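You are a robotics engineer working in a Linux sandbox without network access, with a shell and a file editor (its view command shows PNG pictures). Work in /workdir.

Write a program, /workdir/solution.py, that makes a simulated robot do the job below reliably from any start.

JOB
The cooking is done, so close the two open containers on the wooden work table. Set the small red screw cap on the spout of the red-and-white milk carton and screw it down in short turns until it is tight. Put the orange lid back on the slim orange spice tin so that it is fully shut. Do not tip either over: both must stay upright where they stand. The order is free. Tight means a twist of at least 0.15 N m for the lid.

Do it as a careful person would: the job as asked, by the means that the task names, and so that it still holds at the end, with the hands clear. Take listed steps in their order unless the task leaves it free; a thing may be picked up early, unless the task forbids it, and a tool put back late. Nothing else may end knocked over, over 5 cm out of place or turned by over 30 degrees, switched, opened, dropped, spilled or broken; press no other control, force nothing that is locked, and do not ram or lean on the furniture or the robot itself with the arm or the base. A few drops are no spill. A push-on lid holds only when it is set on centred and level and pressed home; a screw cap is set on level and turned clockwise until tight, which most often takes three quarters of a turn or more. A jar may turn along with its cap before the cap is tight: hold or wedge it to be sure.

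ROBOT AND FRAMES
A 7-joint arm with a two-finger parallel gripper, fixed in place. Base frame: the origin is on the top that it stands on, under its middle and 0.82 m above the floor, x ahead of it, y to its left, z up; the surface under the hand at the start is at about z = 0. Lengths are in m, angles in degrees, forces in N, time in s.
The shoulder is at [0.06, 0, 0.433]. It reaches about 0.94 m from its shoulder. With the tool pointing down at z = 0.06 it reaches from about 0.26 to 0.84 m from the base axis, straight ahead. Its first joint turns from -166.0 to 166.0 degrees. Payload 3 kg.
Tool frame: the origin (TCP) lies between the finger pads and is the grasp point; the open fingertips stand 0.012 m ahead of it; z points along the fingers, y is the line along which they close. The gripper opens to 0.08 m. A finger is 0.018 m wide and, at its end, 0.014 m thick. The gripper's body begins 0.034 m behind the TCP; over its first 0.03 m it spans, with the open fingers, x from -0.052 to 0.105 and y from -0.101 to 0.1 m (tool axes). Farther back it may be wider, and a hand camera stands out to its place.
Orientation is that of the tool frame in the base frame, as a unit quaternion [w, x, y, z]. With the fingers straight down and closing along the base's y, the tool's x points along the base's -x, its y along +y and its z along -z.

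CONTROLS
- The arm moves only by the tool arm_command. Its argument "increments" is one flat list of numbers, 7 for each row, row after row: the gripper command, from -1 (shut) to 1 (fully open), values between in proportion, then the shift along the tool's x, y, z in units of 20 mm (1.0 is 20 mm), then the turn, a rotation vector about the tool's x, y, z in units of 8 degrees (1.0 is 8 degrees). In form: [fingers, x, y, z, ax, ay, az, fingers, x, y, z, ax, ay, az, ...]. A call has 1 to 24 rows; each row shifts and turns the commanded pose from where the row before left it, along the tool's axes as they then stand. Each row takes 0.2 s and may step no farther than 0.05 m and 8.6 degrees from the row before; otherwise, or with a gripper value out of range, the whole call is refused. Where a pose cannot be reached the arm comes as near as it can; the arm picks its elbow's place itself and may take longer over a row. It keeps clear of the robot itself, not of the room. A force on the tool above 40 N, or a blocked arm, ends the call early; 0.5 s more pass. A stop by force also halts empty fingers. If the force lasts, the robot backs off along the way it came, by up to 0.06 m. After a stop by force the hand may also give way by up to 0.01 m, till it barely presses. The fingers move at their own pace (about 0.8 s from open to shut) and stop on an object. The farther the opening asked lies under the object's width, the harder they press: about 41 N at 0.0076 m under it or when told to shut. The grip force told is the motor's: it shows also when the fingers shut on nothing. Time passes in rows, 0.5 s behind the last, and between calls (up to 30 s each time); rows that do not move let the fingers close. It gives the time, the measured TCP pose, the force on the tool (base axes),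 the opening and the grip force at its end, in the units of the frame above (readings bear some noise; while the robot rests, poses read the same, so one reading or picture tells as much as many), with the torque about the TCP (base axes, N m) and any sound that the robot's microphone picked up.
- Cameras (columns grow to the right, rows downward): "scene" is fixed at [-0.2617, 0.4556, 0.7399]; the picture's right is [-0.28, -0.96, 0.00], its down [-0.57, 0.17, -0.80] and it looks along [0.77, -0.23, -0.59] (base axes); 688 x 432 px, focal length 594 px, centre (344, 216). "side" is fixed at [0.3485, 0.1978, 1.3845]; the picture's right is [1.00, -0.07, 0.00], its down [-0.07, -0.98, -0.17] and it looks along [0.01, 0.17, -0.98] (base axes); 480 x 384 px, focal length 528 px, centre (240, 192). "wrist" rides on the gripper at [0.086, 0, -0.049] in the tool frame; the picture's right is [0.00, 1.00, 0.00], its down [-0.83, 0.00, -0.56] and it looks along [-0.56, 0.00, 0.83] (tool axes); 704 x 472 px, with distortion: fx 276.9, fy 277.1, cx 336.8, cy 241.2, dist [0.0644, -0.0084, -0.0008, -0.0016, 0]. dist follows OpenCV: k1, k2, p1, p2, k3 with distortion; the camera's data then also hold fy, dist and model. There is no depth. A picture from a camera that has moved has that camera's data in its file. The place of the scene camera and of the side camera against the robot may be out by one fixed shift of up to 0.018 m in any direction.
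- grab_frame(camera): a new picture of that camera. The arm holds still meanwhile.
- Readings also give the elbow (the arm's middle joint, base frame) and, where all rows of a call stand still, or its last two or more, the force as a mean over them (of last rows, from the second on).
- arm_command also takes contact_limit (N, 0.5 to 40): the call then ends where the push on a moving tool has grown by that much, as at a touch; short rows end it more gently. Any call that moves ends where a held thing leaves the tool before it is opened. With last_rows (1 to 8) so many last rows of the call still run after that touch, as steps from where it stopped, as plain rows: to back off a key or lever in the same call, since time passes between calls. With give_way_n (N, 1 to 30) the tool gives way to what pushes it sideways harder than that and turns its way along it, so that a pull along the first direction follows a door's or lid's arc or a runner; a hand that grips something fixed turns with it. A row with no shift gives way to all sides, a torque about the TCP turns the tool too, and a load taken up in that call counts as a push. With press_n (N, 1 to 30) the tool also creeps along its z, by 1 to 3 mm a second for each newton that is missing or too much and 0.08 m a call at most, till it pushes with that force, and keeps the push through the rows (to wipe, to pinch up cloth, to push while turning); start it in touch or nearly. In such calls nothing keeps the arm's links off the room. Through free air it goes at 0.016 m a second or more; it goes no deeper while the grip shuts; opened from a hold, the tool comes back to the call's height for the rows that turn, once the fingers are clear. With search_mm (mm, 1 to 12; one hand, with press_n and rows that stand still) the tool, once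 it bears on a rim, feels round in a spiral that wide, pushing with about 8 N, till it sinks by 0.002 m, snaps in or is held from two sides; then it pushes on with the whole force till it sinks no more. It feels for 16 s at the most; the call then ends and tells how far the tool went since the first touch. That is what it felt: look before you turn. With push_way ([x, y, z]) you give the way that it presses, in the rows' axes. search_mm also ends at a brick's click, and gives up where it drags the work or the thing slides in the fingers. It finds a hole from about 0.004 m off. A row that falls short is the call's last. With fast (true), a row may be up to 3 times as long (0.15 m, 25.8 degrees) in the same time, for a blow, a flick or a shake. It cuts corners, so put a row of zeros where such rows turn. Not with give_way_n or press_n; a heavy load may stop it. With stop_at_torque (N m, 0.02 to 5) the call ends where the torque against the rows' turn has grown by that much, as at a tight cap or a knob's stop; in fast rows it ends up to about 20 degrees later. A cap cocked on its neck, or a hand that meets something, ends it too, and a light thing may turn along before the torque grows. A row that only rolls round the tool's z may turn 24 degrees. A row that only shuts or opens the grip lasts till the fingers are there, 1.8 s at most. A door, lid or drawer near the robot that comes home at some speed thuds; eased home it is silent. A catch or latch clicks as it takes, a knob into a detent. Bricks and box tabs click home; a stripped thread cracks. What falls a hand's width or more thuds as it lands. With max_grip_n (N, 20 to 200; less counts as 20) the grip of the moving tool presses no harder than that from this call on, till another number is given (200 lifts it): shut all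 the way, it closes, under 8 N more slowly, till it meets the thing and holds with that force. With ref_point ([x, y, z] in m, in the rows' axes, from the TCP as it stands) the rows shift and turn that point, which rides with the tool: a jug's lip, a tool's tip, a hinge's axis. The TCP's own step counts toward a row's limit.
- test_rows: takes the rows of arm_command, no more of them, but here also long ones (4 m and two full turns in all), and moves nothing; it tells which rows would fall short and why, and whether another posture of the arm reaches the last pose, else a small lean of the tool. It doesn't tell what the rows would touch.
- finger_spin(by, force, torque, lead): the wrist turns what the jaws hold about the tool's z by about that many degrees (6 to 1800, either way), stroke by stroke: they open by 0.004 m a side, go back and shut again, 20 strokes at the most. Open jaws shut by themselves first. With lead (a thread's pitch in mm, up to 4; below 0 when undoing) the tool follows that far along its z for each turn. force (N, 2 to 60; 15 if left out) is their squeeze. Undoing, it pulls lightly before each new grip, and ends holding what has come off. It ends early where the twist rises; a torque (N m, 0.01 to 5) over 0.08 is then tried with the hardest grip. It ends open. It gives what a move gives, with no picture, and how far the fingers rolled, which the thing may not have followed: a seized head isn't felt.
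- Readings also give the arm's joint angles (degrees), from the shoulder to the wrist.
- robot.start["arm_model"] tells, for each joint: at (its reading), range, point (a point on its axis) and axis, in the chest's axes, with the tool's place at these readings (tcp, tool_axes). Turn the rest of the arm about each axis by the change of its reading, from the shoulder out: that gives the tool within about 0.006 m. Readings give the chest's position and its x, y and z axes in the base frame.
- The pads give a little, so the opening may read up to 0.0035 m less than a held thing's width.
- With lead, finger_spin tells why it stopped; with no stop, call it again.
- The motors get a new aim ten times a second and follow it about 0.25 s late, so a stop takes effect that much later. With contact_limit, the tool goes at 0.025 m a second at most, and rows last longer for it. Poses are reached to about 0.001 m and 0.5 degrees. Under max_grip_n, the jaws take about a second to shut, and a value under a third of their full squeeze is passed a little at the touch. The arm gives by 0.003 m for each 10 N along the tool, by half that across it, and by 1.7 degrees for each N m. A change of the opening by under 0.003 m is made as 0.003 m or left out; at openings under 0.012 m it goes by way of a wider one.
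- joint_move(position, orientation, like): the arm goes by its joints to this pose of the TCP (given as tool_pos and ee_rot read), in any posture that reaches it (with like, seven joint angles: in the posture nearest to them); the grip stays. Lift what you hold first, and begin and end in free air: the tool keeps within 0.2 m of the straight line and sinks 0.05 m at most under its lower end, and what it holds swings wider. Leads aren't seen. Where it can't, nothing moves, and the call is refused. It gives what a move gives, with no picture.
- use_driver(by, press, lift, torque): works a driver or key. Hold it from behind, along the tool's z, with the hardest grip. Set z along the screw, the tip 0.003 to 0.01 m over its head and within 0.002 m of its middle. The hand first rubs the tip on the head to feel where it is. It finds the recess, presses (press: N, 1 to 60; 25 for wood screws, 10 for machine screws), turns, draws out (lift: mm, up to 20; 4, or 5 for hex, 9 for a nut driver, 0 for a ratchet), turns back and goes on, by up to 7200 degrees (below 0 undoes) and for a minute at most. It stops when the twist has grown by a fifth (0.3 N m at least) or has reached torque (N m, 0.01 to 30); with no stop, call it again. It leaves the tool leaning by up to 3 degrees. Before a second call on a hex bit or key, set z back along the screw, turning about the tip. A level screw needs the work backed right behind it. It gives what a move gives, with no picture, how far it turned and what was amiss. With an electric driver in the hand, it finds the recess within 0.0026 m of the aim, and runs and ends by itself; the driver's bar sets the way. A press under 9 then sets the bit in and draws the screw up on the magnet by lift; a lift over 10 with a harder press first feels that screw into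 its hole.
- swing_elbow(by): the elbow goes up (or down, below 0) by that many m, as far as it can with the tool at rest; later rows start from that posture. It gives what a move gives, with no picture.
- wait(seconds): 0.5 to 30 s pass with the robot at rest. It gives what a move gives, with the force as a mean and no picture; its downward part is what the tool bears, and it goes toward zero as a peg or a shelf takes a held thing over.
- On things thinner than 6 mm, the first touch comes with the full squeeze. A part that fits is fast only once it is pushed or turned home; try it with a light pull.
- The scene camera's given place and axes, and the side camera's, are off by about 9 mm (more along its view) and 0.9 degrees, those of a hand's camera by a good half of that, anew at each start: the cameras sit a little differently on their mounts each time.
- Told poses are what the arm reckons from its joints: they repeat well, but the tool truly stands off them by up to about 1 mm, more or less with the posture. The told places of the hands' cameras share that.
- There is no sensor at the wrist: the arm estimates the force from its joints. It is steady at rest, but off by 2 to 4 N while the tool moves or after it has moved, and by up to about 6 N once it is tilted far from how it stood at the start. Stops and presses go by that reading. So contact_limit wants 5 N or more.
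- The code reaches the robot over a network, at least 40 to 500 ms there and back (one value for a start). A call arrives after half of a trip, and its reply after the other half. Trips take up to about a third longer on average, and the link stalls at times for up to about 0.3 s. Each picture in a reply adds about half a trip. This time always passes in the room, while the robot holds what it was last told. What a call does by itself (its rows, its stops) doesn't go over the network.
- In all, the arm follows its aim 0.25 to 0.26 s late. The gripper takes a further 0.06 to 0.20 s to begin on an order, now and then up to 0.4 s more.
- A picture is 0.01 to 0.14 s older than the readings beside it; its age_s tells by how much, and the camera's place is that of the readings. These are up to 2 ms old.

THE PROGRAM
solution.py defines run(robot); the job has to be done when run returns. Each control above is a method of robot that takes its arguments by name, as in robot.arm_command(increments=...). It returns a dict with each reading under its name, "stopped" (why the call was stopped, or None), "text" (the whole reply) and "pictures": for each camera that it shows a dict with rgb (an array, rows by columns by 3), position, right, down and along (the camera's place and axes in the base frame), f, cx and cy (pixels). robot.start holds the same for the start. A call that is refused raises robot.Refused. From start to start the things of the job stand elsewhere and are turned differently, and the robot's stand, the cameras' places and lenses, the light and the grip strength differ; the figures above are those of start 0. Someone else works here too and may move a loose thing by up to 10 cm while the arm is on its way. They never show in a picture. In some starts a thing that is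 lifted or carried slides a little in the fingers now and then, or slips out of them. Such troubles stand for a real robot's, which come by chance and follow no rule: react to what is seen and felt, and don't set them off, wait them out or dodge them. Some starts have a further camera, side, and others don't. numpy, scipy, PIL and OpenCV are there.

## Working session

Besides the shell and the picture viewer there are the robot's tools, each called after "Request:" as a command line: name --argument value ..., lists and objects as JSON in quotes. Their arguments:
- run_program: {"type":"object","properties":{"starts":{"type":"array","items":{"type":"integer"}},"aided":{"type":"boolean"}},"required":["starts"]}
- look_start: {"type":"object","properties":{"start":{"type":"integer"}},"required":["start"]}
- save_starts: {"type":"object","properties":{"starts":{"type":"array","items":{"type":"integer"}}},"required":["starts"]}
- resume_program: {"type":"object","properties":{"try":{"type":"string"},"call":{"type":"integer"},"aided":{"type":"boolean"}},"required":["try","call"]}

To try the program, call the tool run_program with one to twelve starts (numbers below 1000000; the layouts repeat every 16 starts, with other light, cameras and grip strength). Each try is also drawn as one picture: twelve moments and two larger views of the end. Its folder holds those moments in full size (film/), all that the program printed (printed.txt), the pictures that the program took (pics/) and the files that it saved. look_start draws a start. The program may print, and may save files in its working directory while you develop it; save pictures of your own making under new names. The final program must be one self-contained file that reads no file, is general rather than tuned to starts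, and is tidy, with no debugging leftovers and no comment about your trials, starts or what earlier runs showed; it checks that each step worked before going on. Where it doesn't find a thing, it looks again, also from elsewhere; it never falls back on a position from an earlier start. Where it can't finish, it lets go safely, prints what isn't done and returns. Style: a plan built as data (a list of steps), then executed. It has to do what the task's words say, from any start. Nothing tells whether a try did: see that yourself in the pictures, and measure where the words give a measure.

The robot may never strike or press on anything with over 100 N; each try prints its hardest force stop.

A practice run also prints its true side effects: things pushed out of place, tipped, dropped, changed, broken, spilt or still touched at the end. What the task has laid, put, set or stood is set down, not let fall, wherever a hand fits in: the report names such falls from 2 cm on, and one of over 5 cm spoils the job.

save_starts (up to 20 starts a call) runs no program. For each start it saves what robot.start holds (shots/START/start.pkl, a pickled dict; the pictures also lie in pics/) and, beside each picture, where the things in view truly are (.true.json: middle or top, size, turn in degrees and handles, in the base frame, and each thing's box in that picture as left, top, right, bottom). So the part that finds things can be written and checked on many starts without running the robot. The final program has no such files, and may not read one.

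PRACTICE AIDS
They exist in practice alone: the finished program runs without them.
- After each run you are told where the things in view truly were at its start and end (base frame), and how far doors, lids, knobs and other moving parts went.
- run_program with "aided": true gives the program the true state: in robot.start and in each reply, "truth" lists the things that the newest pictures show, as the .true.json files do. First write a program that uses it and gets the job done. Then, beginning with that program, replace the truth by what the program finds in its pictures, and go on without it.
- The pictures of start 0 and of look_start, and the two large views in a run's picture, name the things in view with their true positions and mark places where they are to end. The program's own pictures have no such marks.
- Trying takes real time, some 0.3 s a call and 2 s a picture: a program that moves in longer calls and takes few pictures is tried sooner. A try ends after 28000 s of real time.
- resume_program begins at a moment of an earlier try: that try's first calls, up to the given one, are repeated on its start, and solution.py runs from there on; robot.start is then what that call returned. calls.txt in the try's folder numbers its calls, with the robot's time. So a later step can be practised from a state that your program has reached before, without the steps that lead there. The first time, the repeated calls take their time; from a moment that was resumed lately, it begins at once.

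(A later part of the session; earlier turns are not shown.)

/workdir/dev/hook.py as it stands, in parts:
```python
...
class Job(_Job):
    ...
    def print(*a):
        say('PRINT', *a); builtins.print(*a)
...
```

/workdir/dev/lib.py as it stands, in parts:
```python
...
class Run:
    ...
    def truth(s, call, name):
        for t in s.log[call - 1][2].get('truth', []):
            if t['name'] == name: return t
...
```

```bash
cd /workdir && echo "--- 63"; grep -v recognise runs/030_start63/dbg.txt | awk -F'[][]' '$2>=17 && $2<=75' | cut -c1-170 | head -48; echo "--- 59"; grep -E 'heading|underside|flange|PRINT|regrip|grip|STEP' runs/030_start59/dbg.txt | awk -F'[][]' '$2>=130 && $2<=225' | cut -c1-200 | head -60
```

```text
--- 63
[21] STEP see that the cap lies right side up 23.9
[27]    hollowness [np.float32(-0.06), np.float32(-0.07), np.float32(-0.06)]
[27] STEP bring the cap into the open 30.5
[27]    lean 0.0 0.0 room 0.02 yaw 66
[27]    lean 25.0 0.023 room 0.002 yaw 175
[27]    lean 30.0 0.023 room 0.0011 yaw 175
[27]    lean 25.0 0.023 room 0.002 yaw 175
[27]    lean 30.0 0.023 room 0.0011 yaw 175
[27]   move to None
[27] STEP pick up the cap 30.5
[27]    lean 25.0 0.023 room 0.002 yaw 175
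[27]    lean 30.0 0.023 room 0.0011 yaw 175
[27] PRINT Could not pick up the cap: there is no room for the hand at the cap
[28] STEP see that the cap lies right side up 30.5
[34]    hollowness [np.float32(-0.07), np.float32(-0.06), np.float32(-0.07)]
[34] STEP bring the cap into the open 63.8
[34]    lean 0.0 0.0 room 0.02 yaw 66
[34]    lean 25.0 0.023 room 0.0021 yaw 175
[34]    lean 30.0 0.023 room 0.0018 yaw 175
[34]    lean -45.0 0.023 room 0.0005 yaw 55
[34]    lean 25.0 0.023 room 0.0021 yaw 175
[34]    lean 30.0 0.023 room 0.0018 yaw 175
[34]    lean -45.0 0.023 room 0.0005 yaw 55
[34]   move to None
[34] STEP pick up the cap 63.8
[34]    lean 25.0 0.023 room 0.0021 yaw 175
[34]    lean 30.0 0.023 room 0.0018 yaw 175
[34]    lean -45.0 0.023 room 0.0005 yaw 55
[34] PRINT Could not pick up the cap: there is no room for the hand at the cap
[35] STEP see that the cap lies right side up 63.8
[41]    hollowness [np.float32(-0.05), np.float32(-0.07), np.float32(-0.1)]
[41] STEP bring the cap into the open 92.2
[41]    lean 0.0 0.0 room 0.02 yaw 66
[41]    lean 30.0 0.023 room 0.0067 yaw 225
[41]    lean -35.0 0.023 room 0.0008 yaw 65
[41]    lean -45.0 0.023 room 0.0025 yaw 70
[41]    lean 30.0 0.023 room 0.0067 yaw 225
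[41]    lean -35.0 0.023 room 0.0008 yaw 65
[41]    lean -45.0 0.023 room 0.0025 yaw 70
[41]   move to (array([0.4635, 0.3939, 0.    ]), np.float64(224.66089472703712), True)
[41]   grasp [ 0.0028  0.0226  0.0173 30.    ] 224.66089472703712
[45]    close cap [0.3735 0.2614 0.    ] 0.9 err [-1.5 -0.6] tool [  0.3645   0.2799   0.1365 224.8037  30.0876]
[47]    close cap [ 0.3739  0.2616 -0.    ] 0.96 err [-1.1 -0.4] tool [  0.3615   0.2807   0.0765 224.8124  30.0602]
[49]    close cap [ 0.3737  0.2611 -0.    ] 0.78 err [-1.3 -0.9] tool [  0.3623   0.2823   0.0388 224.8066  30.0856]
[51]    close cap [ 0.375   0.2626 -0.    ] 0.65 err [0.  0.6] tool [  0.3624   0.2822   0.0167 224.8209  30.0637]
[52]    grip 0.0263 21.1
[53]    hold [ 2.446   0.     18.0418 30.0537] true mid [ 0.  -0.2 12.4] tilt 0 [52.7, 45.4, -7.9, 123.1, 8.6, 42.3, -187.1]
[58] STEP pick up the cap 137.1
--- 59
[134]       heading 77.5 0.59 tool [ 0.3827  0.4837  0.2055 26.5936  0.0244] 2.2 -0.22 part [0.383, 0.483, 0.197] tilt 1 cont [0.384, 0.483] yaw -103.0 tilt 0 rel 28.0
[138]       flange [0.3838 0.4843 0.    ] 0.67 err [-0.2  1.3]
[138]       underside 0.1908 0.9 0.86 part [0.384, 0.483, 0.197] tilt 0 cont [0.384, 0.483] yaw -103.0 tilt 0 rel 28.0
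[145]    grip 0.0259 38.8
[159]       heading 77.9 0.69 tool [  0.3845   0.4851   0.207  126.4392   0.1013] 22.0 -0.24 part [0.385, 0.485, 0.197] tilt 0 cont [0.385, 0.484] yaw -103.0 tilt 0 rel 28.0
[161]       heading 77.3 0.7 tool [  0.3843   0.4845   0.2064 106.559    0.394 ] 20.8 -0.18 part [0.385, 0.484, 0.197] tilt 0 cont [0.385, 0.484] yaw -103.0 tilt 0 rel 8.0
[163]       heading 77.3 0.64 tool [ 0.3843  0.4846  0.2061 86.5677  0.5457] 20.2 0.11 part [0.385, 0.484, 0.196] tilt 0 cont [0.385, 0.484] yaw -103.0 tilt 0 rel -12.0
[165]       heading 73.3 0.7 tool [ 0.3838  0.4855  0.2059 66.7538  0.2592] 23.2 -0.2 part [0.384, 0.485, 0.196] tilt 0 cont [0.384, 0.485] yaw -107.0 tilt 0 rel -27.0
[167]       heading 71.0 0.69 tool [ 0.3844  0.4856  0.2062 60.2115  0.2405] 22.2 0.07 part [0.385, 0.485, 0.196] tilt 0 cont [0.385, 0.485] yaw -109.0 tilt 0 rel -32.0
[169]       heading 64.0 0.68 tool [ 0.3856  0.4832  0.2059 52.7992  0.3919] 22.8 -0.16 part [0.386, 0.483, 0.196] tilt 0 cont [0.386, 0.483] yaw -116.0 tilt 0 rel -32.0
[171]       heading 56.9 0.69 tool [ 0.3837  0.4826  0.2058 45.7557  0.0086] 24.8 -0.29 part [0.384, 0.482, 0.196] tilt 0 cont [0.384, 0.482] yaw -123.0 tilt 0 rel -32.0
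[173]       heading 49.9 0.69 tool [ 0.382   0.4841  0.2062 38.9327 -0.1398] 22.8 0.12 part [0.383, 0.484, 0.196] tilt 0 cont [0.382, 0.483] yaw -130.0 tilt 1 rel -32.0
[185]       heading 47.7 0.69 tool [ 0.3846  0.4841  0.2063 38.8163 -0.5794] 1.8 -0.07 part [0.385, 0.484, 0.197] tilt 1 cont [0.383, 0.484] yaw -132.0 tilt 1 rel -32.0
[187]       heading 77.6 0.68 tool [ 0.3839  0.4843  0.206  68.9034 -0.4161] 3.7 -0.26 part [0.385, 0.484, 0.196] tilt 1 cont [0.384, 0.484] yaw -102.0 tilt 0 rel -33.0
[188] STEP check the cap 167.7
[190]       flange [ 0.3754  0.4828 -0.    ] 0.27 err [ 1.4 -5.2]
[190]       underside 0.198 0.0 0.99 part [0.374, 0.488, 0.196] tilt 0 cont [0.374, 0.488] yaw -106.0 tilt 0 rel -32.0
[192]       flange [ 0.3766  0.4825 -0.    ] 0.24 err [ 2.6 -5.5]
[192]       underside 0.198 0.0 0.96 part [0.374, 0.488, 0.196] tilt 0 cont [0.374, 0.488] yaw -106.0 tilt 0 rel -32.0
[194]       flange [0.3837 0.4799 0.    ] 0.26 err [ 9.7 -8.1]
[194]       underside 0.198 0.0 0.94 part [0.374, 0.488, 0.196] tilt 0 cont [0.374, 0.488] yaw -106.0 tilt 0 rel -32.0
[195] PRINT Could not check the cap: the cap stands too high
[197] STEP screw the cap tight 175.1
[198]    regrip 0.0 100.0 126.58977095703025 0.02
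[202]       flange [ 0.3809  0.482  -0.    ] 0.39 err [ 6.9 -6. ]
[202]       underside 0.1993 0.29 0.78 part [0.374, 0.488, 0.196] tilt 0 cont [0.374, 0.488] yaw -106.0 tilt 0 rel -32.0
[204]       flange [ 0.3808  0.4822 -0.    ] 0.28 err [ 6.8 -5.8]
[204]       underside 0.201 0.24 0.74 part [0.374, 0.488, 0.196] tilt 0 cont [0.374, 0.488] yaw -106.0 tilt 0 rel -32.0
[206]       flange [ 0.3808  0.4823 -0.    ] 0.33 err [ 6.8 -5.7]
[206]       underside 0.2021 0.23 0.65 part [0.374, 0.488, 0.196] tilt 0 cont [0.374, 0.488] yaw -106.0 tilt 0 rel -32.0
[207] PRINT Could not screw the cap tight: the cap does not sit on the carton
[209] STEP see that the cap lies right side up 185.8
```

```bash
cd /workdir && echo "--- 54"; sed -n '/STEP pick up the lid/,$p' runs/030_start54/dbg.txt | grep -vE 'recognise|lean' | cut -c1-220 | head -48
```

```text
--- 54
[259] STEP pick up the lid 315.0
[259]   grasp [0.     0.     0.0135 0.    ] 31.964842771161987
[263]    close lid [ 0.6107  0.0206 -0.    ] 0.83 err [0.7 0.6] tool [ 0.6109  0.0213  0.134  31.8967  0.0278]
[265]    close lid [ 0.6108  0.0202 -0.    ] 0.98 err [0.8 0.2] tool [ 0.6114  0.0208  0.0741 31.8898  0.0196]
[267]    close lid [ 0.6108  0.02   -0.    ] 1.0 err [ 0.8 -0. ] tool [ 0.6116  0.0202  0.0356 31.8903  0.0154]
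[269]    close lid [ 0.6104  0.02   -0.    ] 0.89 err [0.4 0. ] tool [ 0.6113  0.021   0.0136 31.8898  0.0342]
[270]    grip 0.0486 39.8
[271]    hold [ 0.862  -0.     13.435   0.0243] true mid [ 1.5 -0.2  6.4] tilt 0 [16.9, 51.0, -10.8, 115.2, 31.5, 16.6, -52.3]
[273]    in hand -0.22 1.0 true mid [1.4 0.4 6.5] tilt 0
[273] STEP set the lid on the tin 334.9
[273]   set on: room 0.02 yaw 36.2396693863955
[274]    TRUE SLIDE cinnamon tin lid [ 1.1 -0.   6.3 58.1  0.   0.1] -> [ 1.4 -0.1  6.4 28.7  4.   0.2] z 0.263
[276]    TRUE SLIDE cinnamon tin lid [ 1.4 -0.1  6.4 28.7  4.   0.2] -> [ 0.8  0.7  6.6 -1.3 11.   0.2] z 0.154
[277]    in hand 1.83 0.39 true mid [1.  0.5 6.8] tilt 11
[277]    close tin [0.7871 0.0866 0.    ] 0.6 err [0.1 0.6] tool [ 0.7891  0.0871  0.1608 36.3116  0.2042]
[284]    stopped: stopped in row 14: the force on the tool changed by as much as was asked; the commanded pose now lies on the row's line, as far along as the tool got [0.7891, 0.0871, 0.1139] [ 0.7878  0.0871  0.109  36
[286]    lowered [0.0011 0.0003 0.1004] [-1.8, -0.1, 5.5] part [0.788, 0.087, 0.107] tilt 10 cont [0.787, 0.087] yaw 102.0 tilt 1 rel -67.0 [20.4, 60.5, -18.4, 74.9, 22.2, 48.0, -40.5]
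[289]    in hand 1.97 0.42 true mid [1.1 0.2 7.1] tilt 11
[289]    close tin [0.7872 0.0865 0.    ] 0.66 err [0.2 0.5] tool [ 0.7869  0.0865  0.1591 36.3192  0.2114]
[299]    lowered [0.0019 0.0018 0.0992] [-1.1, -0.2, 7.0] part [0.789, 0.089, 0.106] tilt 10 cont [0.787, 0.086] yaw 102.0 tilt 0 rel -67.0 [19.8, 60.6, -17.5, 74.6, 21.4, 47.9, -40.0]
[299] STEP press the lid home 367.7
[310]     press [ 0.7899  0.0888  0.1118 35.7835  0.1443] 17.56 part [0.789, 0.089, 0.105] tilt 10 cont [0.788, 0.086] yaw 103.0 tilt 0 rel -69.0
[340]     press [ 0.7909  0.0897  0.1113 36.2466  0.0596] 16.63 part [0.79, 0.09, 0.105] tilt 10 cont [0.789, 0.087] yaw 106.0 tilt 1 rel -71.0
[370]     press [ 0.7881  0.0867  0.1111 36.317   0.1878] 16.45 part [0.787, 0.087, 0.105] tilt 9 cont [0.79, 0.085] yaw 106.0 tilt 0 rel -71.0
[396]     press [ 0.7886  0.0903  0.1112 36.2799  0.0463] 17.63 part [0.788, 0.09, 0.105] tilt 10 cont [0.789, 0.086] yaw 105.0 tilt 2 rel -70.0
[424]     press [ 0.7903  0.0868  0.1116 36.2803  0.1821] 16.09 part [0.79, 0.087, 0.105] tilt 9 cont [0.79, 0.086] yaw 106.0 tilt 1 rel -71.0
[441] PRINT Could not press the lid home: the lid does not snap on
[443]    TRUE SLIDE cinnamon tin lid [ 0.6  0.8  6.1 -1.3 10.  -0.4] -> [ 3.   0.  10.8 -7.3  1.  -0.4] z 0.258
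[444]    TRUE SLIDE cinnamon tin lid [ 3.   0.  10.8 -7.3  1.  -0.4] -> [  2.8   0.3  11.2 -18.4   1.   -0.2] z 0.259
[446]    stopped: stopped in row 16: the force on the tool changed by as much as was asked; the commanded pose now lies on the row's line, as far along as the tool got [0.6112, 0.0202, 0.0177] [ 0.6111  0.021   0.0134 31
[450] STEP see that the lid lies right side up 510.9
[456]    hollowness [np.float32(-0.1), np.float32(-0.08), np.float32(-0.07)]
[456] STEP bring the lid into the open 515.0
[456] STEP pick up the lid 515.0
[456]   grasp [0.     0.     0.0135 0.    ] 31.3394578215602
[460]    close lid [ 0.6111  0.0144 -0.    ] 0.87 err [1.1 0.4] tool [ 0.6092  0.0137  0.1334 31.7892 -0.3487]
[462]    close lid [ 0.6109  0.0141 -0.    ] 0.91 err [0.9 0.1] tool [ 0.6113  0.014   0.0728 31.8024 -0.3595]
[464]    close lid [ 0.611   0.0141 -0.    ] 0.96 err [1.  0.1] tool [ 0.6115  0.0135  0.036  31.7889 -0.3534]
[466]    close lid [0.6109 0.0141 0.    ] 0.91 err [0.9 0.1] tool [ 0.6109  0.0135  0.0138 31.8197 -0.3519]
[467]    grip 0.0474 39.8
[468]    hold [-0.5559  0.     13.6594 -0.3588] true mid [0.4 0.8 6.7] tilt 0 [16.2, 51.0, -10.9, 115.5, 30.1, 16.5, -51.6]
[470]    in hand -0.34 0.95 true mid [ 0.  -0.3  6.6] tilt 0
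[470] STEP set the lid on the tin 533.5
[470]   set on: room 0.02 yaw 36.13449461506061
[474]    in hand -0.42 1.0 true mid [0.2 0.4 6.3] tilt 0
[474]    close tin [0.7902 0.0854 0.    ] 0.63 err [0.2 0.4] tool [ 0.7904  0.0849  0.1613 36.1165 -0.587 ]
[484]    lowered [0.0001 0.0005 0.097 ] [2.6, -0.8, 7.0] part [0.79, 0.086, 0.104] tilt 0 cont [0.79, 0.085] yaw 106.0 tilt 0 rel -85.0 [20.1, 61.2, -18.3, 73.9, 21.0, 48.5, -39.4]
[484] STEP press the lid home 551.1
```

```bash
cd /workdir && python - <<'EOF'
import sys; sys.path.insert(0,'dev')
from lib import *
import re
r=Run('030_start59')
for c in range(185,191):
    n,k,rep=r.log[c-1]; t=r.truth(c,'milk carton'); l=r.truth(c,'lid')
    print(c,n,rep.get('tool_pos'),rep.get('gripper_width'),rep.get('gripper_force'),rep.get('wrist_force'),t and (t['centre'],t['yaw'],t['tilt']),l and l['centre'])
ims=[]
for name,cs in (('030_start54',(273,277,474)),('030_start63',None)):
    r=Run(name)
    cs=cs or [int(m) for m in re.findall(r'\[(\d+)\]    in hand',open(r.dir+'/dbg.txt').read())][:3]
    for c in cs: ims.append(cv2.resize(cv2.imread(r.file[c])[250:440,220:460],None,fx=1.8,fy=1.8,interpolation=cv2.INTER_CUBIC))
cv2.imwrite('v/a.png',np.vstack([np.hstack(ims[:3]),np.hstack(ims[3:6])]))
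EOF
```

```text
185 grab_frame None None None None ([0.383, 0.484, 0.1], -132.0, 1) [0.385, 0.484, 0.197]
186 arm_command [0.3839, 0.4844, 0.2057] 0.0259 39.2 [-0.3, -1.7, -0.3] ([0.384, 0.484, 0.099], -102.0, 0) [0.385, 0.484, 0.196]
187 grab_frame None None None None ([0.384, 0.484, 0.099], -102.0, 0) [0.385, 0.484, 0.196]
188 arm_command [0.3838, 0.4852, 0.2083] 0.0452 0.7 [-2.3, -0.6, -1.9] ([0.375, 0.488, 0.099], -106.0, 0) [0.375, 0.487, 0.196]
189 arm_command [0.3839, 0.4844, 0.2233] 0.0448 0.1 [-1.3, -0.2, -1.4] ([0.374, 0.488, 0.099], -106.0, 0) [0.374, 0.488, 0.196]
190 grab_frame None None None None ([0.374, 0.488, 0.099], -106.0, 0) [0.374, 0.488, 0.196]
```

View /workdir/v/a.png

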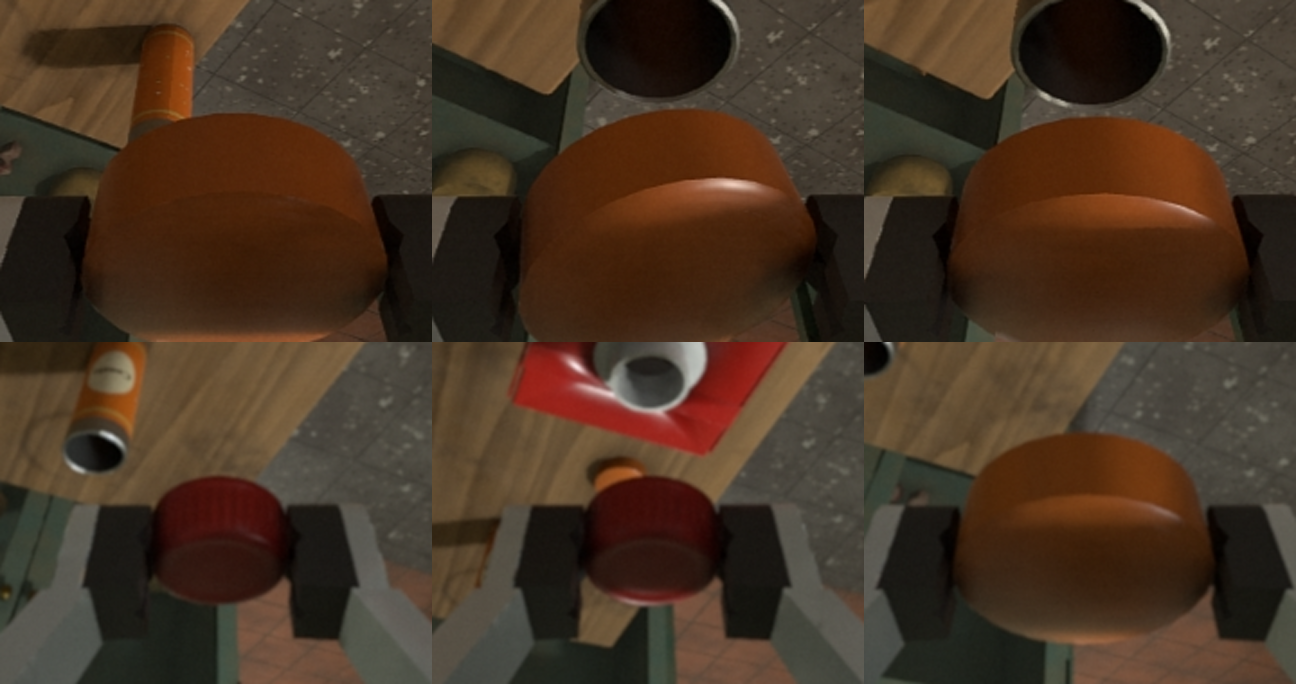

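```bash
cd /workdir && wc -l src/*.py && cat build.sh && cat src/10_head.py src/20_view.py
```

```text
   74 src/10_head.py
  166 src/20_view.py
  193 src/30_fit.py
  157 src/40_room.py
  148 src/50_arm.py
  660 src/60_job.py
 1398 total
#!/bin/bash
# build.sh dev | final
cd /workdir
if [ "$1" = final ]; then cat src/*.py | grep -v '#D$' > solution.py; else cat src/*.py dev/hook.py $2 > solution.py; fi
python -c "import ast;ast.parse(open('solution.py').read())" && wc -l solution.py
"""Close the milk carton with its screw cap and the spice tin with its push-on lid.

The parts are found by colour and size, then measured by fitting their outlines in
pictures of the hand's camera, whose mount is calibrated along the way. Grasps are
chosen for their room against the carton, the tin and a stereo map of the clutter.
Lengths are in m, angles in degrees, forces in N. A pose is (x, y, z, yaw, lean).
"""
from dataclasses import dataclass, field
from enum import IntEnum
from typing import Callable

import cv2
import numpy as np
from scipy.spatial import cKDTree
from scipy.spatial.transform import Rotation

UP = np.array([0.0, 0.0, 1.0])


@dataclass(frozen=True)
class Shape:
    """A part that is round about the vertical, or whose mouth is."""
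    radius: float
    height: float
    circles: tuple      # (radius, height) of the circles that make up its outline
    colour: str


SHAPES = {
    "cap": Shape(0.0134, 0.0113, ((0.0129, 0.0), (0.0127, 0.0098), (0.0117, 0.0112)), "red"),
    "lid": Shape(0.0240, 0.014, ((0.0233, 0.0), (0.0233, 0.0128)), "orange"),
    "carton": Shape(0.0345, 0.198, ((0.0160, 0.188), (0.0107, 0.198)), "pale"),
    "tin": Shape(0.020, 0.107, ((0.0187, 0.107),), "steel"),
}
CARTON_TOP = 0.185          # height of the carton's red top at its edges
FLANGE = SHAPES["carton"].circles[0]


class Trouble(Exception):
    """A step did not work; the text says why, and `back_to` the stage to take the work up from."""

    def __init__(self, text, back_to=None):
        super().__init__(text)
        self.back_to = back_to


def ramp(x, zero, one):
    return np.clip((x - zero) / (one - zero), 0.0, 1.0)


def turn(axis, degrees):
    return Rotation.from_euler(axis, degrees, degrees=True).as_matrix()


def ring(count, radius=1.0, z=0.0):
    angle = np.arange(count) * 2 * np.pi / count
    return np.c_[radius * np.cos(angle), radius * np.sin(angle), np.full(count, z)]


def unit(v):
    return v / np.maximum(np.linalg.norm(v, axis=-1, keepdims=True), 1e-12)


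def apart(a, b):
    """The level distance between places."""
    return np.linalg.norm(np.asarray(a)[..., :2] - np.asarray(b)[..., :2], axis=-1)


def azimuth(place):
    return np.degrees(np.arctan2(place[1], place[0]))


def wrap(angle, period):
    return (angle + period / 2) % period - period / 2


# ---------------------------------------------------------------- pictures

CAMERA_PLACE = np.array([0.086, 0.0, -0.049])       # the hand's camera in the tool frame
CAMERA_AXES = np.array([[0.0, 1.0, 0.0], [-0.8269, 0.0, -0.5623], [-0.5623, 0.0, 0.8269]])


class View:
    """A picture with its camera. `mount` is the camera's shift and turn off its told place."""

    def __init__(self, picture, mount=None):
        self.rgb = np.asarray(picture["rgb"])
        self.told_place = np.asarray(picture["position"], float)
        u, _, vt = np.linalg.svd([picture["right"], picture["down"], picture["along"]])
        self.told_axes = u @ vt
        self.focal = np.array([picture["f"], picture.get("fy", picture["f"])], float)
        self.centre = np.array([picture["cx"], picture["cy"]], float)
        self.dist = np.asarray(picture.get("dist", np.zeros(5)), float)
        self.matrix = np.array([[self.focal[0], 0, self.centre[0]], [0, self.focal[1], self.centre[1]], [0, 0, 1]])
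        self.mount = np.zeros(6) if mount is None else mount

    def tool(self):
        """Place and axes of the tool, for a picture of the hand's camera."""
        axes = self.told_axes.T @ CAMERA_AXES
        return self.told_place - axes @ CAMERA_PLACE, axes

    def camera(self, mount=None):
        mount = self.mount if mount is None else mount
        axes = Rotation.from_rotvec(mount[3:]).as_matrix() @ self.told_axes
        return self.told_place + self.told_axes.T @ mount[:3], axes

    def project(self, points, mount=None):
        place, axes = self.camera(mount)
        q = (points - place) @ axes.T
        depth = np.maximum(q[..., 2], 1e-3)
        x, y = np.clip(q[..., 0] / depth, -2, 2), np.clip(q[..., 1] / depth, -2, 2)
        k1, k2, p1, p2, k3 = self.dist
        rr = x * x + y * y
        radial = 1 + rr * (k1 + rr * (k2 + rr * k3))
        bent = np.stack([x * radial + 2 * p1 * x * y + p2 * (rr + 2 * x * x),
                         y * radial + 2 * p2 * x * y + p1 * (rr + 2 * y * y)], -1)
        return bent * self.focal + self.centre

    def rays(self, pixels):
        flat = cv2.undistortPoints(np.asarray(pixels, float).reshape(-1, 1, 2), self.matrix, self.dist)[:, 0]
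        return np.c_[flat, np.ones(len(flat))] @ self.camera()[1]

    def on_level(self, pixels, z):
        """Where the pixels' rays meet the level z; far away for rays that do not go down."""
        place, rays = self.camera()[0], self.rays(pixels)
        return place + rays * ((z - place[2]) / np.minimum(rays[:, 2], -1e-3))[:, None]

    def inside(self, pixels, margin=2):
        limit = np.array(self.rgb.shape[1::-1]) - 1 - margin
        return np.all((pixels >= margin) & (pixels <= limit), axis=-1)

    def smooth(self, sigma):
        return cv2.GaussianBlur(self.rgb.astype(np.float32), (0, 0), sigma)


def sample(image, pixels):
    """Values of an image at an (n, m, 2) array of pixel places."""
    pixels = pixels.astype(np.float32)
    return np.concatenate([cv2.remap(image, pixels[i:i + 30000], None, cv2.INTER_LINEAR)
                           for i in range(0, len(pixels), 30000)])


def colour_maps(view):
    """Each pixel's colour, by green and blue as parts of red, which stay the same in light and shade."""
    rgb = view.smooth(0.8)
    green, blue = ((rgb[..., channel] + 3) / (rgb[..., 0] + 3) for channel in (1, 2))
    pale = ramp(blue, 0.55, 0.70) * ramp(green, 0.65, 0.80)
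    orange = ramp(green, 0.67, 0.59) * ramp(green - blue, 0.12, 0.20) * ramp(blue, 0.42, 0.32)
    return {"red": ramp(green, 0.50, 0.38) * ramp(green - blue, 0.24, 0.16),
            "orange": orange, "by orange": cv2.dilate(orange, np.ones((3, 3))),
            "wood": ramp(green, 0.62, 0.66) * ramp(blue, 0.70, 0.64),
            "pale": pale, "steel": np.maximum(pale, ramp(rgb[..., 0], 32.0, 20.0))}


def bare_places(views, around):
    """Places round a part, and well in reach, at which one of the pictures shows nothing but the table's wood."""
    distances = (0.03, 0.06, 0.09, 0.12, 0.16, 0.20, 0.25, 0.30, 0.35, 0.40, 0.46)
    places = around + np.vstack([ring(max(16, int(120 * distance)), distance) for distance in distances])
    patches = places[:, None] + np.r_[ring(6, 0.015), ring(12, 0.035)]
    told, bare = apart(patches, around) > 0.03, False
    for view in views:
        pixels = view.project(patches)
        wood = sample(colour_maps(view)["wood"], pixels) * view.inside(pixels)
        bare = bare | (np.sum(wood * told, 1) > 0.85 * told.sum(1))
    return places[bare & (np.abs(apart(places, [0, 0]) - 0.54) < 0.20)]


def likeness(view, maps, kind, feet):
    """How much the picture looks, from 0 to 1, as if such a thing stood at each of these feet."""
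    shape = SHAPES[kind]
    sight = unit(feet + shape.height / 2 * UP - view.camera()[0])
    across = unit(np.cross(sight, UP))

    def share(colour, offsets):
        return sample(maps[colour], view.project(feet[:, None] + offsets)).mean(1)

    if kind == "carton":
        top = share("red", np.r_[ring(12, 0.024, CARTON_TOP), ring(12, 0.030, CARTON_TOP)])
        spout = ramp(share("pale", ring(12, 0.013, 0.190)), 0.0, 0.8)
        return top * spout * (1 - share("red", ring(16, 0.060, CARTON_TOP)))
    if kind == "tin":
        def strips(sides):
            return np.stack([shape.radius * (s * across + np.sqrt(max(0, 1 - s * s)) * np.cross(across, UP)) + z * UP
                             for s in sides for z in np.linspace(0.01, 0.08, 6)], 1)
        body = ramp(share("orange", strips((-0.75, -0.4, 0.0, 0.4, 0.75))), 0.0, 0.7)
        mouth = share("steel", np.r_[ring(8, 0.015, shape.height), ring(4, 0.006, shape.height)])
        return body * mouth * (1 - share("orange", strips((-1.45, 1.45))))
    steep = np.abs(sight[:, 2:])
    upward = np.cross(across, sight) * (shape.radius * steep + shape.height / 2 * np.sqrt(1 - steep ** 2))

    def oval(disc):
        return (disc[None, :, :1] * (shape.radius * across)[:, None] + disc[None, :, 1:2] * upward[:, None]
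                + shape.height / 2 * UP)
    body = share(shape.colour, oval(np.r_[ring(12, 0.8), ring(6, 0.45)]))
    if kind == "lid":       # of an overturned lid, only the rim shows
        rim = ramp(share("by orange", ring(24, shape.radius - 0.001, shape.height)), 0.4, 0.85)
        body = np.maximum(body, 0.9 * rim * share("wood", ring(8, 0.006, shape.height / 2)))
    return body * (1 - share(shape.colour, oval(ring(16, 1.35)))) ** 2


def spot(view, kind, near=None, within=0.15, count=3):
    """The likeliest places of a thing in reach, as (likeness, foot), best first."""
    shape, maps = SHAPES[kind], colour_maps(view)
    seeds = cv2.blur(maps[shape.colour], (5, 5)) > 0.25
    if kind in ("carton", "tin"):
        seeds &= cv2.dilate(maps["red" if kind == "carton" else "orange"], np.ones((61, 61))) > 0.8
    elif kind == "lid":
        seeds = cv2.morphologyEx(seeds.astype(np.uint8), cv2.MORPH_CLOSE, np.ones((61, 61)))
    rows, columns = np.nonzero(seeds[::2, ::2])
    if not len(rows):
        return []
    level = {"carton": 0.190, "tin": shape.height}.get(kind, shape.height / 2)
    feet = view.on_level(2 * np.c_[columns, rows], level) * [1, 1, 0]
    feet = feet[(feet[:, 0] > 0.0) & (np.abs(apart(feet, [0.06, 0]) - 0.53) < 0.35)]
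    if near is not None:
        feet = feet[apart(feet, near) < within]
    if not len(feet):
        return []
    scores, found = likeness(view, maps, kind, feet), []
    while len(found) < count and scores.max() > 0.15:
        best = scores.argmax()
        close = apart(feet, feet[best]) < 0.04
        found.append((float(scores[best]), feet[close & (scores > 0.95 * scores[best])].mean(0)))
        scores[close] = 0
    return found


def likely_places(views, kind):
    """Places where the pictures show such a thing, first those that several of them agree on."""
    found = [spot(view, kind) for view in views]

    def support(sighting):
        return sighting[0] + sum(max([score for score, foot in each if apart(foot, sighting[1]) < 0.06], default=0.0)
                                 for each in found)

    places = []
    for score, foot in sorted(sum(found, []), key=support, reverse=True):
        if score > 0.25 and all(apart(foot, place) > 0.08 for place in places):
            places.append(foot)
    return places[:3]
```

```bash
cd /workdir && cat src/30_fit.py
```

```text
# ---------------------------------------------------------------- measuring

WARMTH = np.array([1.0, -1.35, 0.0])    # above 0 for red and orange, 0 for wood and shadow, below 0 for white


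@dataclass
class Edges:
    """Points of a part's outline (in its own axes), and where a picture shows them."""
    view: View
    points: np.ndarray
    pixels: np.ndarray
    normals: np.ndarray
    sought: int

    def misfit(self, foot, axes=np.eye(3), mount=None):
        """How far outside of the seen edge each point lies, in pixels."""
        shown = self.view.project(foot + self.points @ axes.T, mount)
        return np.sum((shown - self.pixels) * self.normals, 1)

    def agreement(self, foot, axes=np.eye(3), tolerance=0.8):
        """The share of the outline that was found within so many pixels, or within half a millimetre."""
        distances = np.linalg.norm(foot + self.points @ axes.T - self.view.told_place, axis=1)
        limits = np.maximum(tolerance, 0.0005 * self.view.focal[0] / distances)
        return np.sum(np.abs(self.misfit(foot, axes)) < limits) / self.sought


def outline(view, circles, foot, axes, lower_edge=False):
    """The points of the circles (or of the lowest alone) that lie on their common outline, with outward normals."""
    points = np.vstack([ring(90, radius, z) for radius, z in circles])
    pixels = view.project(foot + points @ axes.T)
    tangents = view.project(foot + (points + 0.01 * np.cross(UP, points)) @ axes.T) - pixels
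    normals = unit(tangents[:, ::-1] * [1, -1])
    hull = cv2.convexHull(pixels.astype(np.float32), returnPoints=False)[:, 0]
    normals *= np.sign(np.sum(normals * (pixels - pixels[hull].mean(0)), 1))[:, None]
    chosen = hull[points[hull, 2] == circles[0][1]] if lower_edge else hull
    return points[chosen], pixels[chosen], normals[chosen]


def trace(view, image, colour, points, pixels, normals, reach):
    """Seek, along each normal, the border of a patch of this colour (for steel: a bright line)."""
    steps = np.arange(-reach - 3.0, reach + 3.01, 0.25)
    profile = sample(image, pixels[:, None] + steps[None, :, None] * normals[:, None])

    def shifted(by):
        return profile[:, 12 + by:len(steps) - 12 + by]

    if colour == "steel":
        middle, sides = shifted(0)[..., 2], np.stack([shifted(-10)[..., 2], shifted(10)[..., 2]])
        strength = (middle - sides.mean(0)) * ramp(middle - sides.max(0), 0.0, 4.0) / 4
    else:
        strength = (shifted(-3) - shifted(3)) @ WARMTH * (-1 if colour == "pale" else 1)
    best = np.clip(strength.argmax(1), 1, strength.shape[1] - 2)
    before, peak, after = (strength[np.arange(len(best)), best + k] for k in (-1, 0, 1))
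    found = (peak > 2.5) & (peak >= np.maximum(before, after)) & view.inside(pixels, reach + 3)
    offset = steps[12 + best] + 0.125 * (after - before) / np.maximum(2 * peak - before - after, 1e-6)
    return Edges(view, points[found], (pixels + offset[:, None] * normals)[found], normals[found], len(points))


def adjust(misfit, start, expected, spread, tolerance, rounds=5):
    """Robust least squares on misfits in pixels, with each number held near what is expected."""
    numbers = np.array(start, float)
    for _ in range(rounds):
        now = misfit(numbers)
        slopes = np.stack([(misfit(numbers + 0.01 * step) - now) / 0.01 for step in np.diag(spread)], 1)
        weighted = slopes.T / (1 + (now / tolerance) ** 2)
        pull = weighted @ now + (numbers - expected) / spread
        numbers = numbers - spread * np.linalg.solve(weighted @ slopes + np.eye(len(numbers)), pull)
    return numbers


def fit_outline(view, circles, colour, placing, start, spread, reaches, lower_edge=False):
    """Adjust the numbers that `placing` turns into (foot, axes) till the outline fits the picture."""
    image, numbers = view.smooth(0.7), np.array(start, float)
    for reach in reaches:
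        edges = trace(view, image, colour, *outline(view, circles, *placing(numbers), lower_edge), reach)
        if len(edges.points) < 15:
            return numbers, edges, 0.0
        numbers = adjust(lambda v: edges.misfit(*placing(v)), numbers, start, np.array(spread), 0.3 * reach)
    return numbers, edges, edges.agreement(*placing(numbers))


def upright(foot):
    return foot, np.eye(3)


def measure(view, kind, foot, height_spread=0.0001):
    """Fit a thing that stands near this foot; gives its foot, its edges and the share of them that agree."""
    shape = SHAPES[kind]
    return fit_outline(view, shape.circles, shape.colour, upright, foot * [1, 1, 0], (0.01, 0.01, height_spread),
                       (8, 5, 3, 2, 2))


def measure_around(view, circles, colour, foot):
    """Fit an outline from a foot and from a little to each side of it; gives the best foot and its agreement."""
    fits = [fit_outline(view, circles, colour, upright, foot + shift, (0.005, 0.005, 0.0001), (8, 5, 3, 2, 2))
            for shift in np.r_[np.zeros((1, 3)), ring(6, 0.004)]]
    foot, _, agreement = max(fits, key=lambda fit: fit[2])
    return foot * [1, 1, 0], agreement


def measure_height(view, kind, foot, axes, guesses, play=0.00002, lower_edge=True):
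    """How far above this foot a part shows, sought from several guesses; gives that and the agreement."""
    shape = SHAPES[kind]
    fits = [fit_outline(view, shape.circles, shape.colour, lambda v: (foot + axes @ v, axes), guess * UP,
                        (play, play, 0.003), (6, 3, 2, 2), lower_edge) for guess in guesses]
    shift, _, agreement = max(fits, key=lambda fit: fit[2])
    return shift[2], agreement


def hollowness(view, kind, foot):
    """How much darker a part is just within its edge than on it: near 0 for its top, well above for its inside."""
    shape, red = SHAPES[kind], view.smooth(0.5)[..., 0]
    rings = np.array([ring(48, shape.radius - inset, shape.height) for inset in (0.0017, 0.0045)])
    edge, within = sample(red, view.project(foot + rings)) + 3
    return 1 - np.quantile(within / edge, 0.3)


def calibrate(mount, sightings):
    """Fit the camera's mount together with the feet of things seen from several sides.

    `sightings` is a list of (foot, edges in each picture); gives the mount and the feet.
    """
    def misfit(v):
        return np.concatenate([edges.misfit(v[6 + 3 * i:9 + 3 * i], mount=v[:6])
                               for i, (_, seen) in enumerate(sightings) for edges in seen])

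    feet = np.array([foot for foot, _ in sightings])
    expected = np.r_[np.zeros(6), (feet * [1, 1, 0]).ravel()]
    spread = np.r_[[0.004] * 3, [0.008] * 3, [0.02, 0.02, 0.0005] * len(feet)]
    numbers = np.r_[mount, feet.ravel()]
    for tolerance in (8.0, 2.0, 0.6):
        numbers = adjust(misfit, numbers, expected, spread, tolerance, rounds=3)
    return numbers[:6], numbers[6:].reshape(-1, 3)


def carton_heading(view, foot, near=None):
    """Fit the square of the carton's red top; gives its turn (of four alike) and the agreement."""
    half = SHAPES["carton"].radius
    quarters = [turn("z", 90 * i) for i in range(4)]

    def around(points):
        return np.vstack([np.asarray(points) @ q.T for q in quarters])

    if near is None:
        red, headings = colour_maps(view)["red"], np.arange(0.0, 90.0, 2.0)
        corners = around([(half - a, half - b, CARTON_TOP) for a, b in ((0.003, 0.003), (0.003, 0.01), (0.01, 0.003))])
        beyond = around([(half + 0.004, y, CARTON_TOP) for y in np.linspace(-0.025, 0.025, 5)])
        shares = [sample(red, view.project(np.array([foot + p @ turn("z", h).T for h in headings]))).mean(1)
                  for p in (corners, beyond)]
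        near = headings[np.argmax(shares[0] - shares[1])]
    points = around([(half, y, CARTON_TOP) for y in np.linspace(-0.031, 0.031, 24)])
    along = around([(0.0, 0.001, 0.0)] * 24)
    image, start = view.smooth(0.7), np.r_[foot, near]
    numbers = start
    for reach in (10, 5, 3):
        axes = turn("z", numbers[3])
        pixels = view.project(numbers[:3] + points @ axes.T)
        normals = unit((view.project(numbers[:3] + (points + along) @ axes.T) - pixels)[:, ::-1] * [1, -1])
        normals *= np.sign(np.sum(normals * (pixels - pixels.mean(0)), 1))[:, None]
        edges = trace(view, image, "red", points, pixels, normals, reach)
        numbers = adjust(lambda v: edges.misfit(v[:3], turn("z", v[3])), numbers, start,
                         np.array([0.001, 0.001, 0.0005, 10.0]), 0.4 * reach)
    return numbers[3], edges.agreement(numbers[:3], turn("z", numbers[3]), 1.5)


def relief(views):
    """Points that stand above the table, from pictures taken side by side (plane-sweep stereo)."""
    first, images = views[0], [view.smooth(0.8) for view in views]
    height, width = first.rgb.shape[:2]
    grid = np.stack(np.meshgrid(np.arange(0, width, 2), np.arange(0, height, 2)), -1)
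    own, place, rays = images[0][::2, ::2], first.camera()[0], first.rays(grid.reshape(-1, 2))
    rays = (rays / -np.minimum(rays[:, 2:], -0.05)).reshape(*own.shape)
    drops = 1 / np.linspace(1 / (place[2] + 0.02), 1 / (place[2] - 0.21), 80)
    costs = np.empty((len(drops), *own.shape[:2]), np.float32)
    for i, drop in enumerate(drops):
        points = (place + drop * rays).astype(np.float32)
        differences = [np.abs(sample(image, view.project(points)) - own).sum(2)
                       for view, image in zip(views[1:], images[1:])]
        costs[i] = cv2.blur(np.mean(differences, 0), (5, 5))
    best, least = costs.argmin(0), costs.min(0)
    rival = np.where(np.abs(np.arange(len(drops))[:, None, None] - best) > 3, costs, np.inf).min(0)
    points = place + drops[best][..., None] * rays
    sure = (rival > 1.5 * least + 2.0) & (points[..., 2] > 0.018) & (best < len(drops) - 1)
    return condensed(points[sure])


def condensed(points):
    """Drop lone points and draw the others toward their neighbours, as stereo matching widens all edges."""
    distances, neighbours = cKDTree(points).query(points, 60, distance_upper_bound=0.01)
    counts = np.isfinite(distances).sum(1)
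    return (np.r_[points, np.zeros((1, 3))][neighbours].sum(1) / counts[:, None])[counts >= 16]
```

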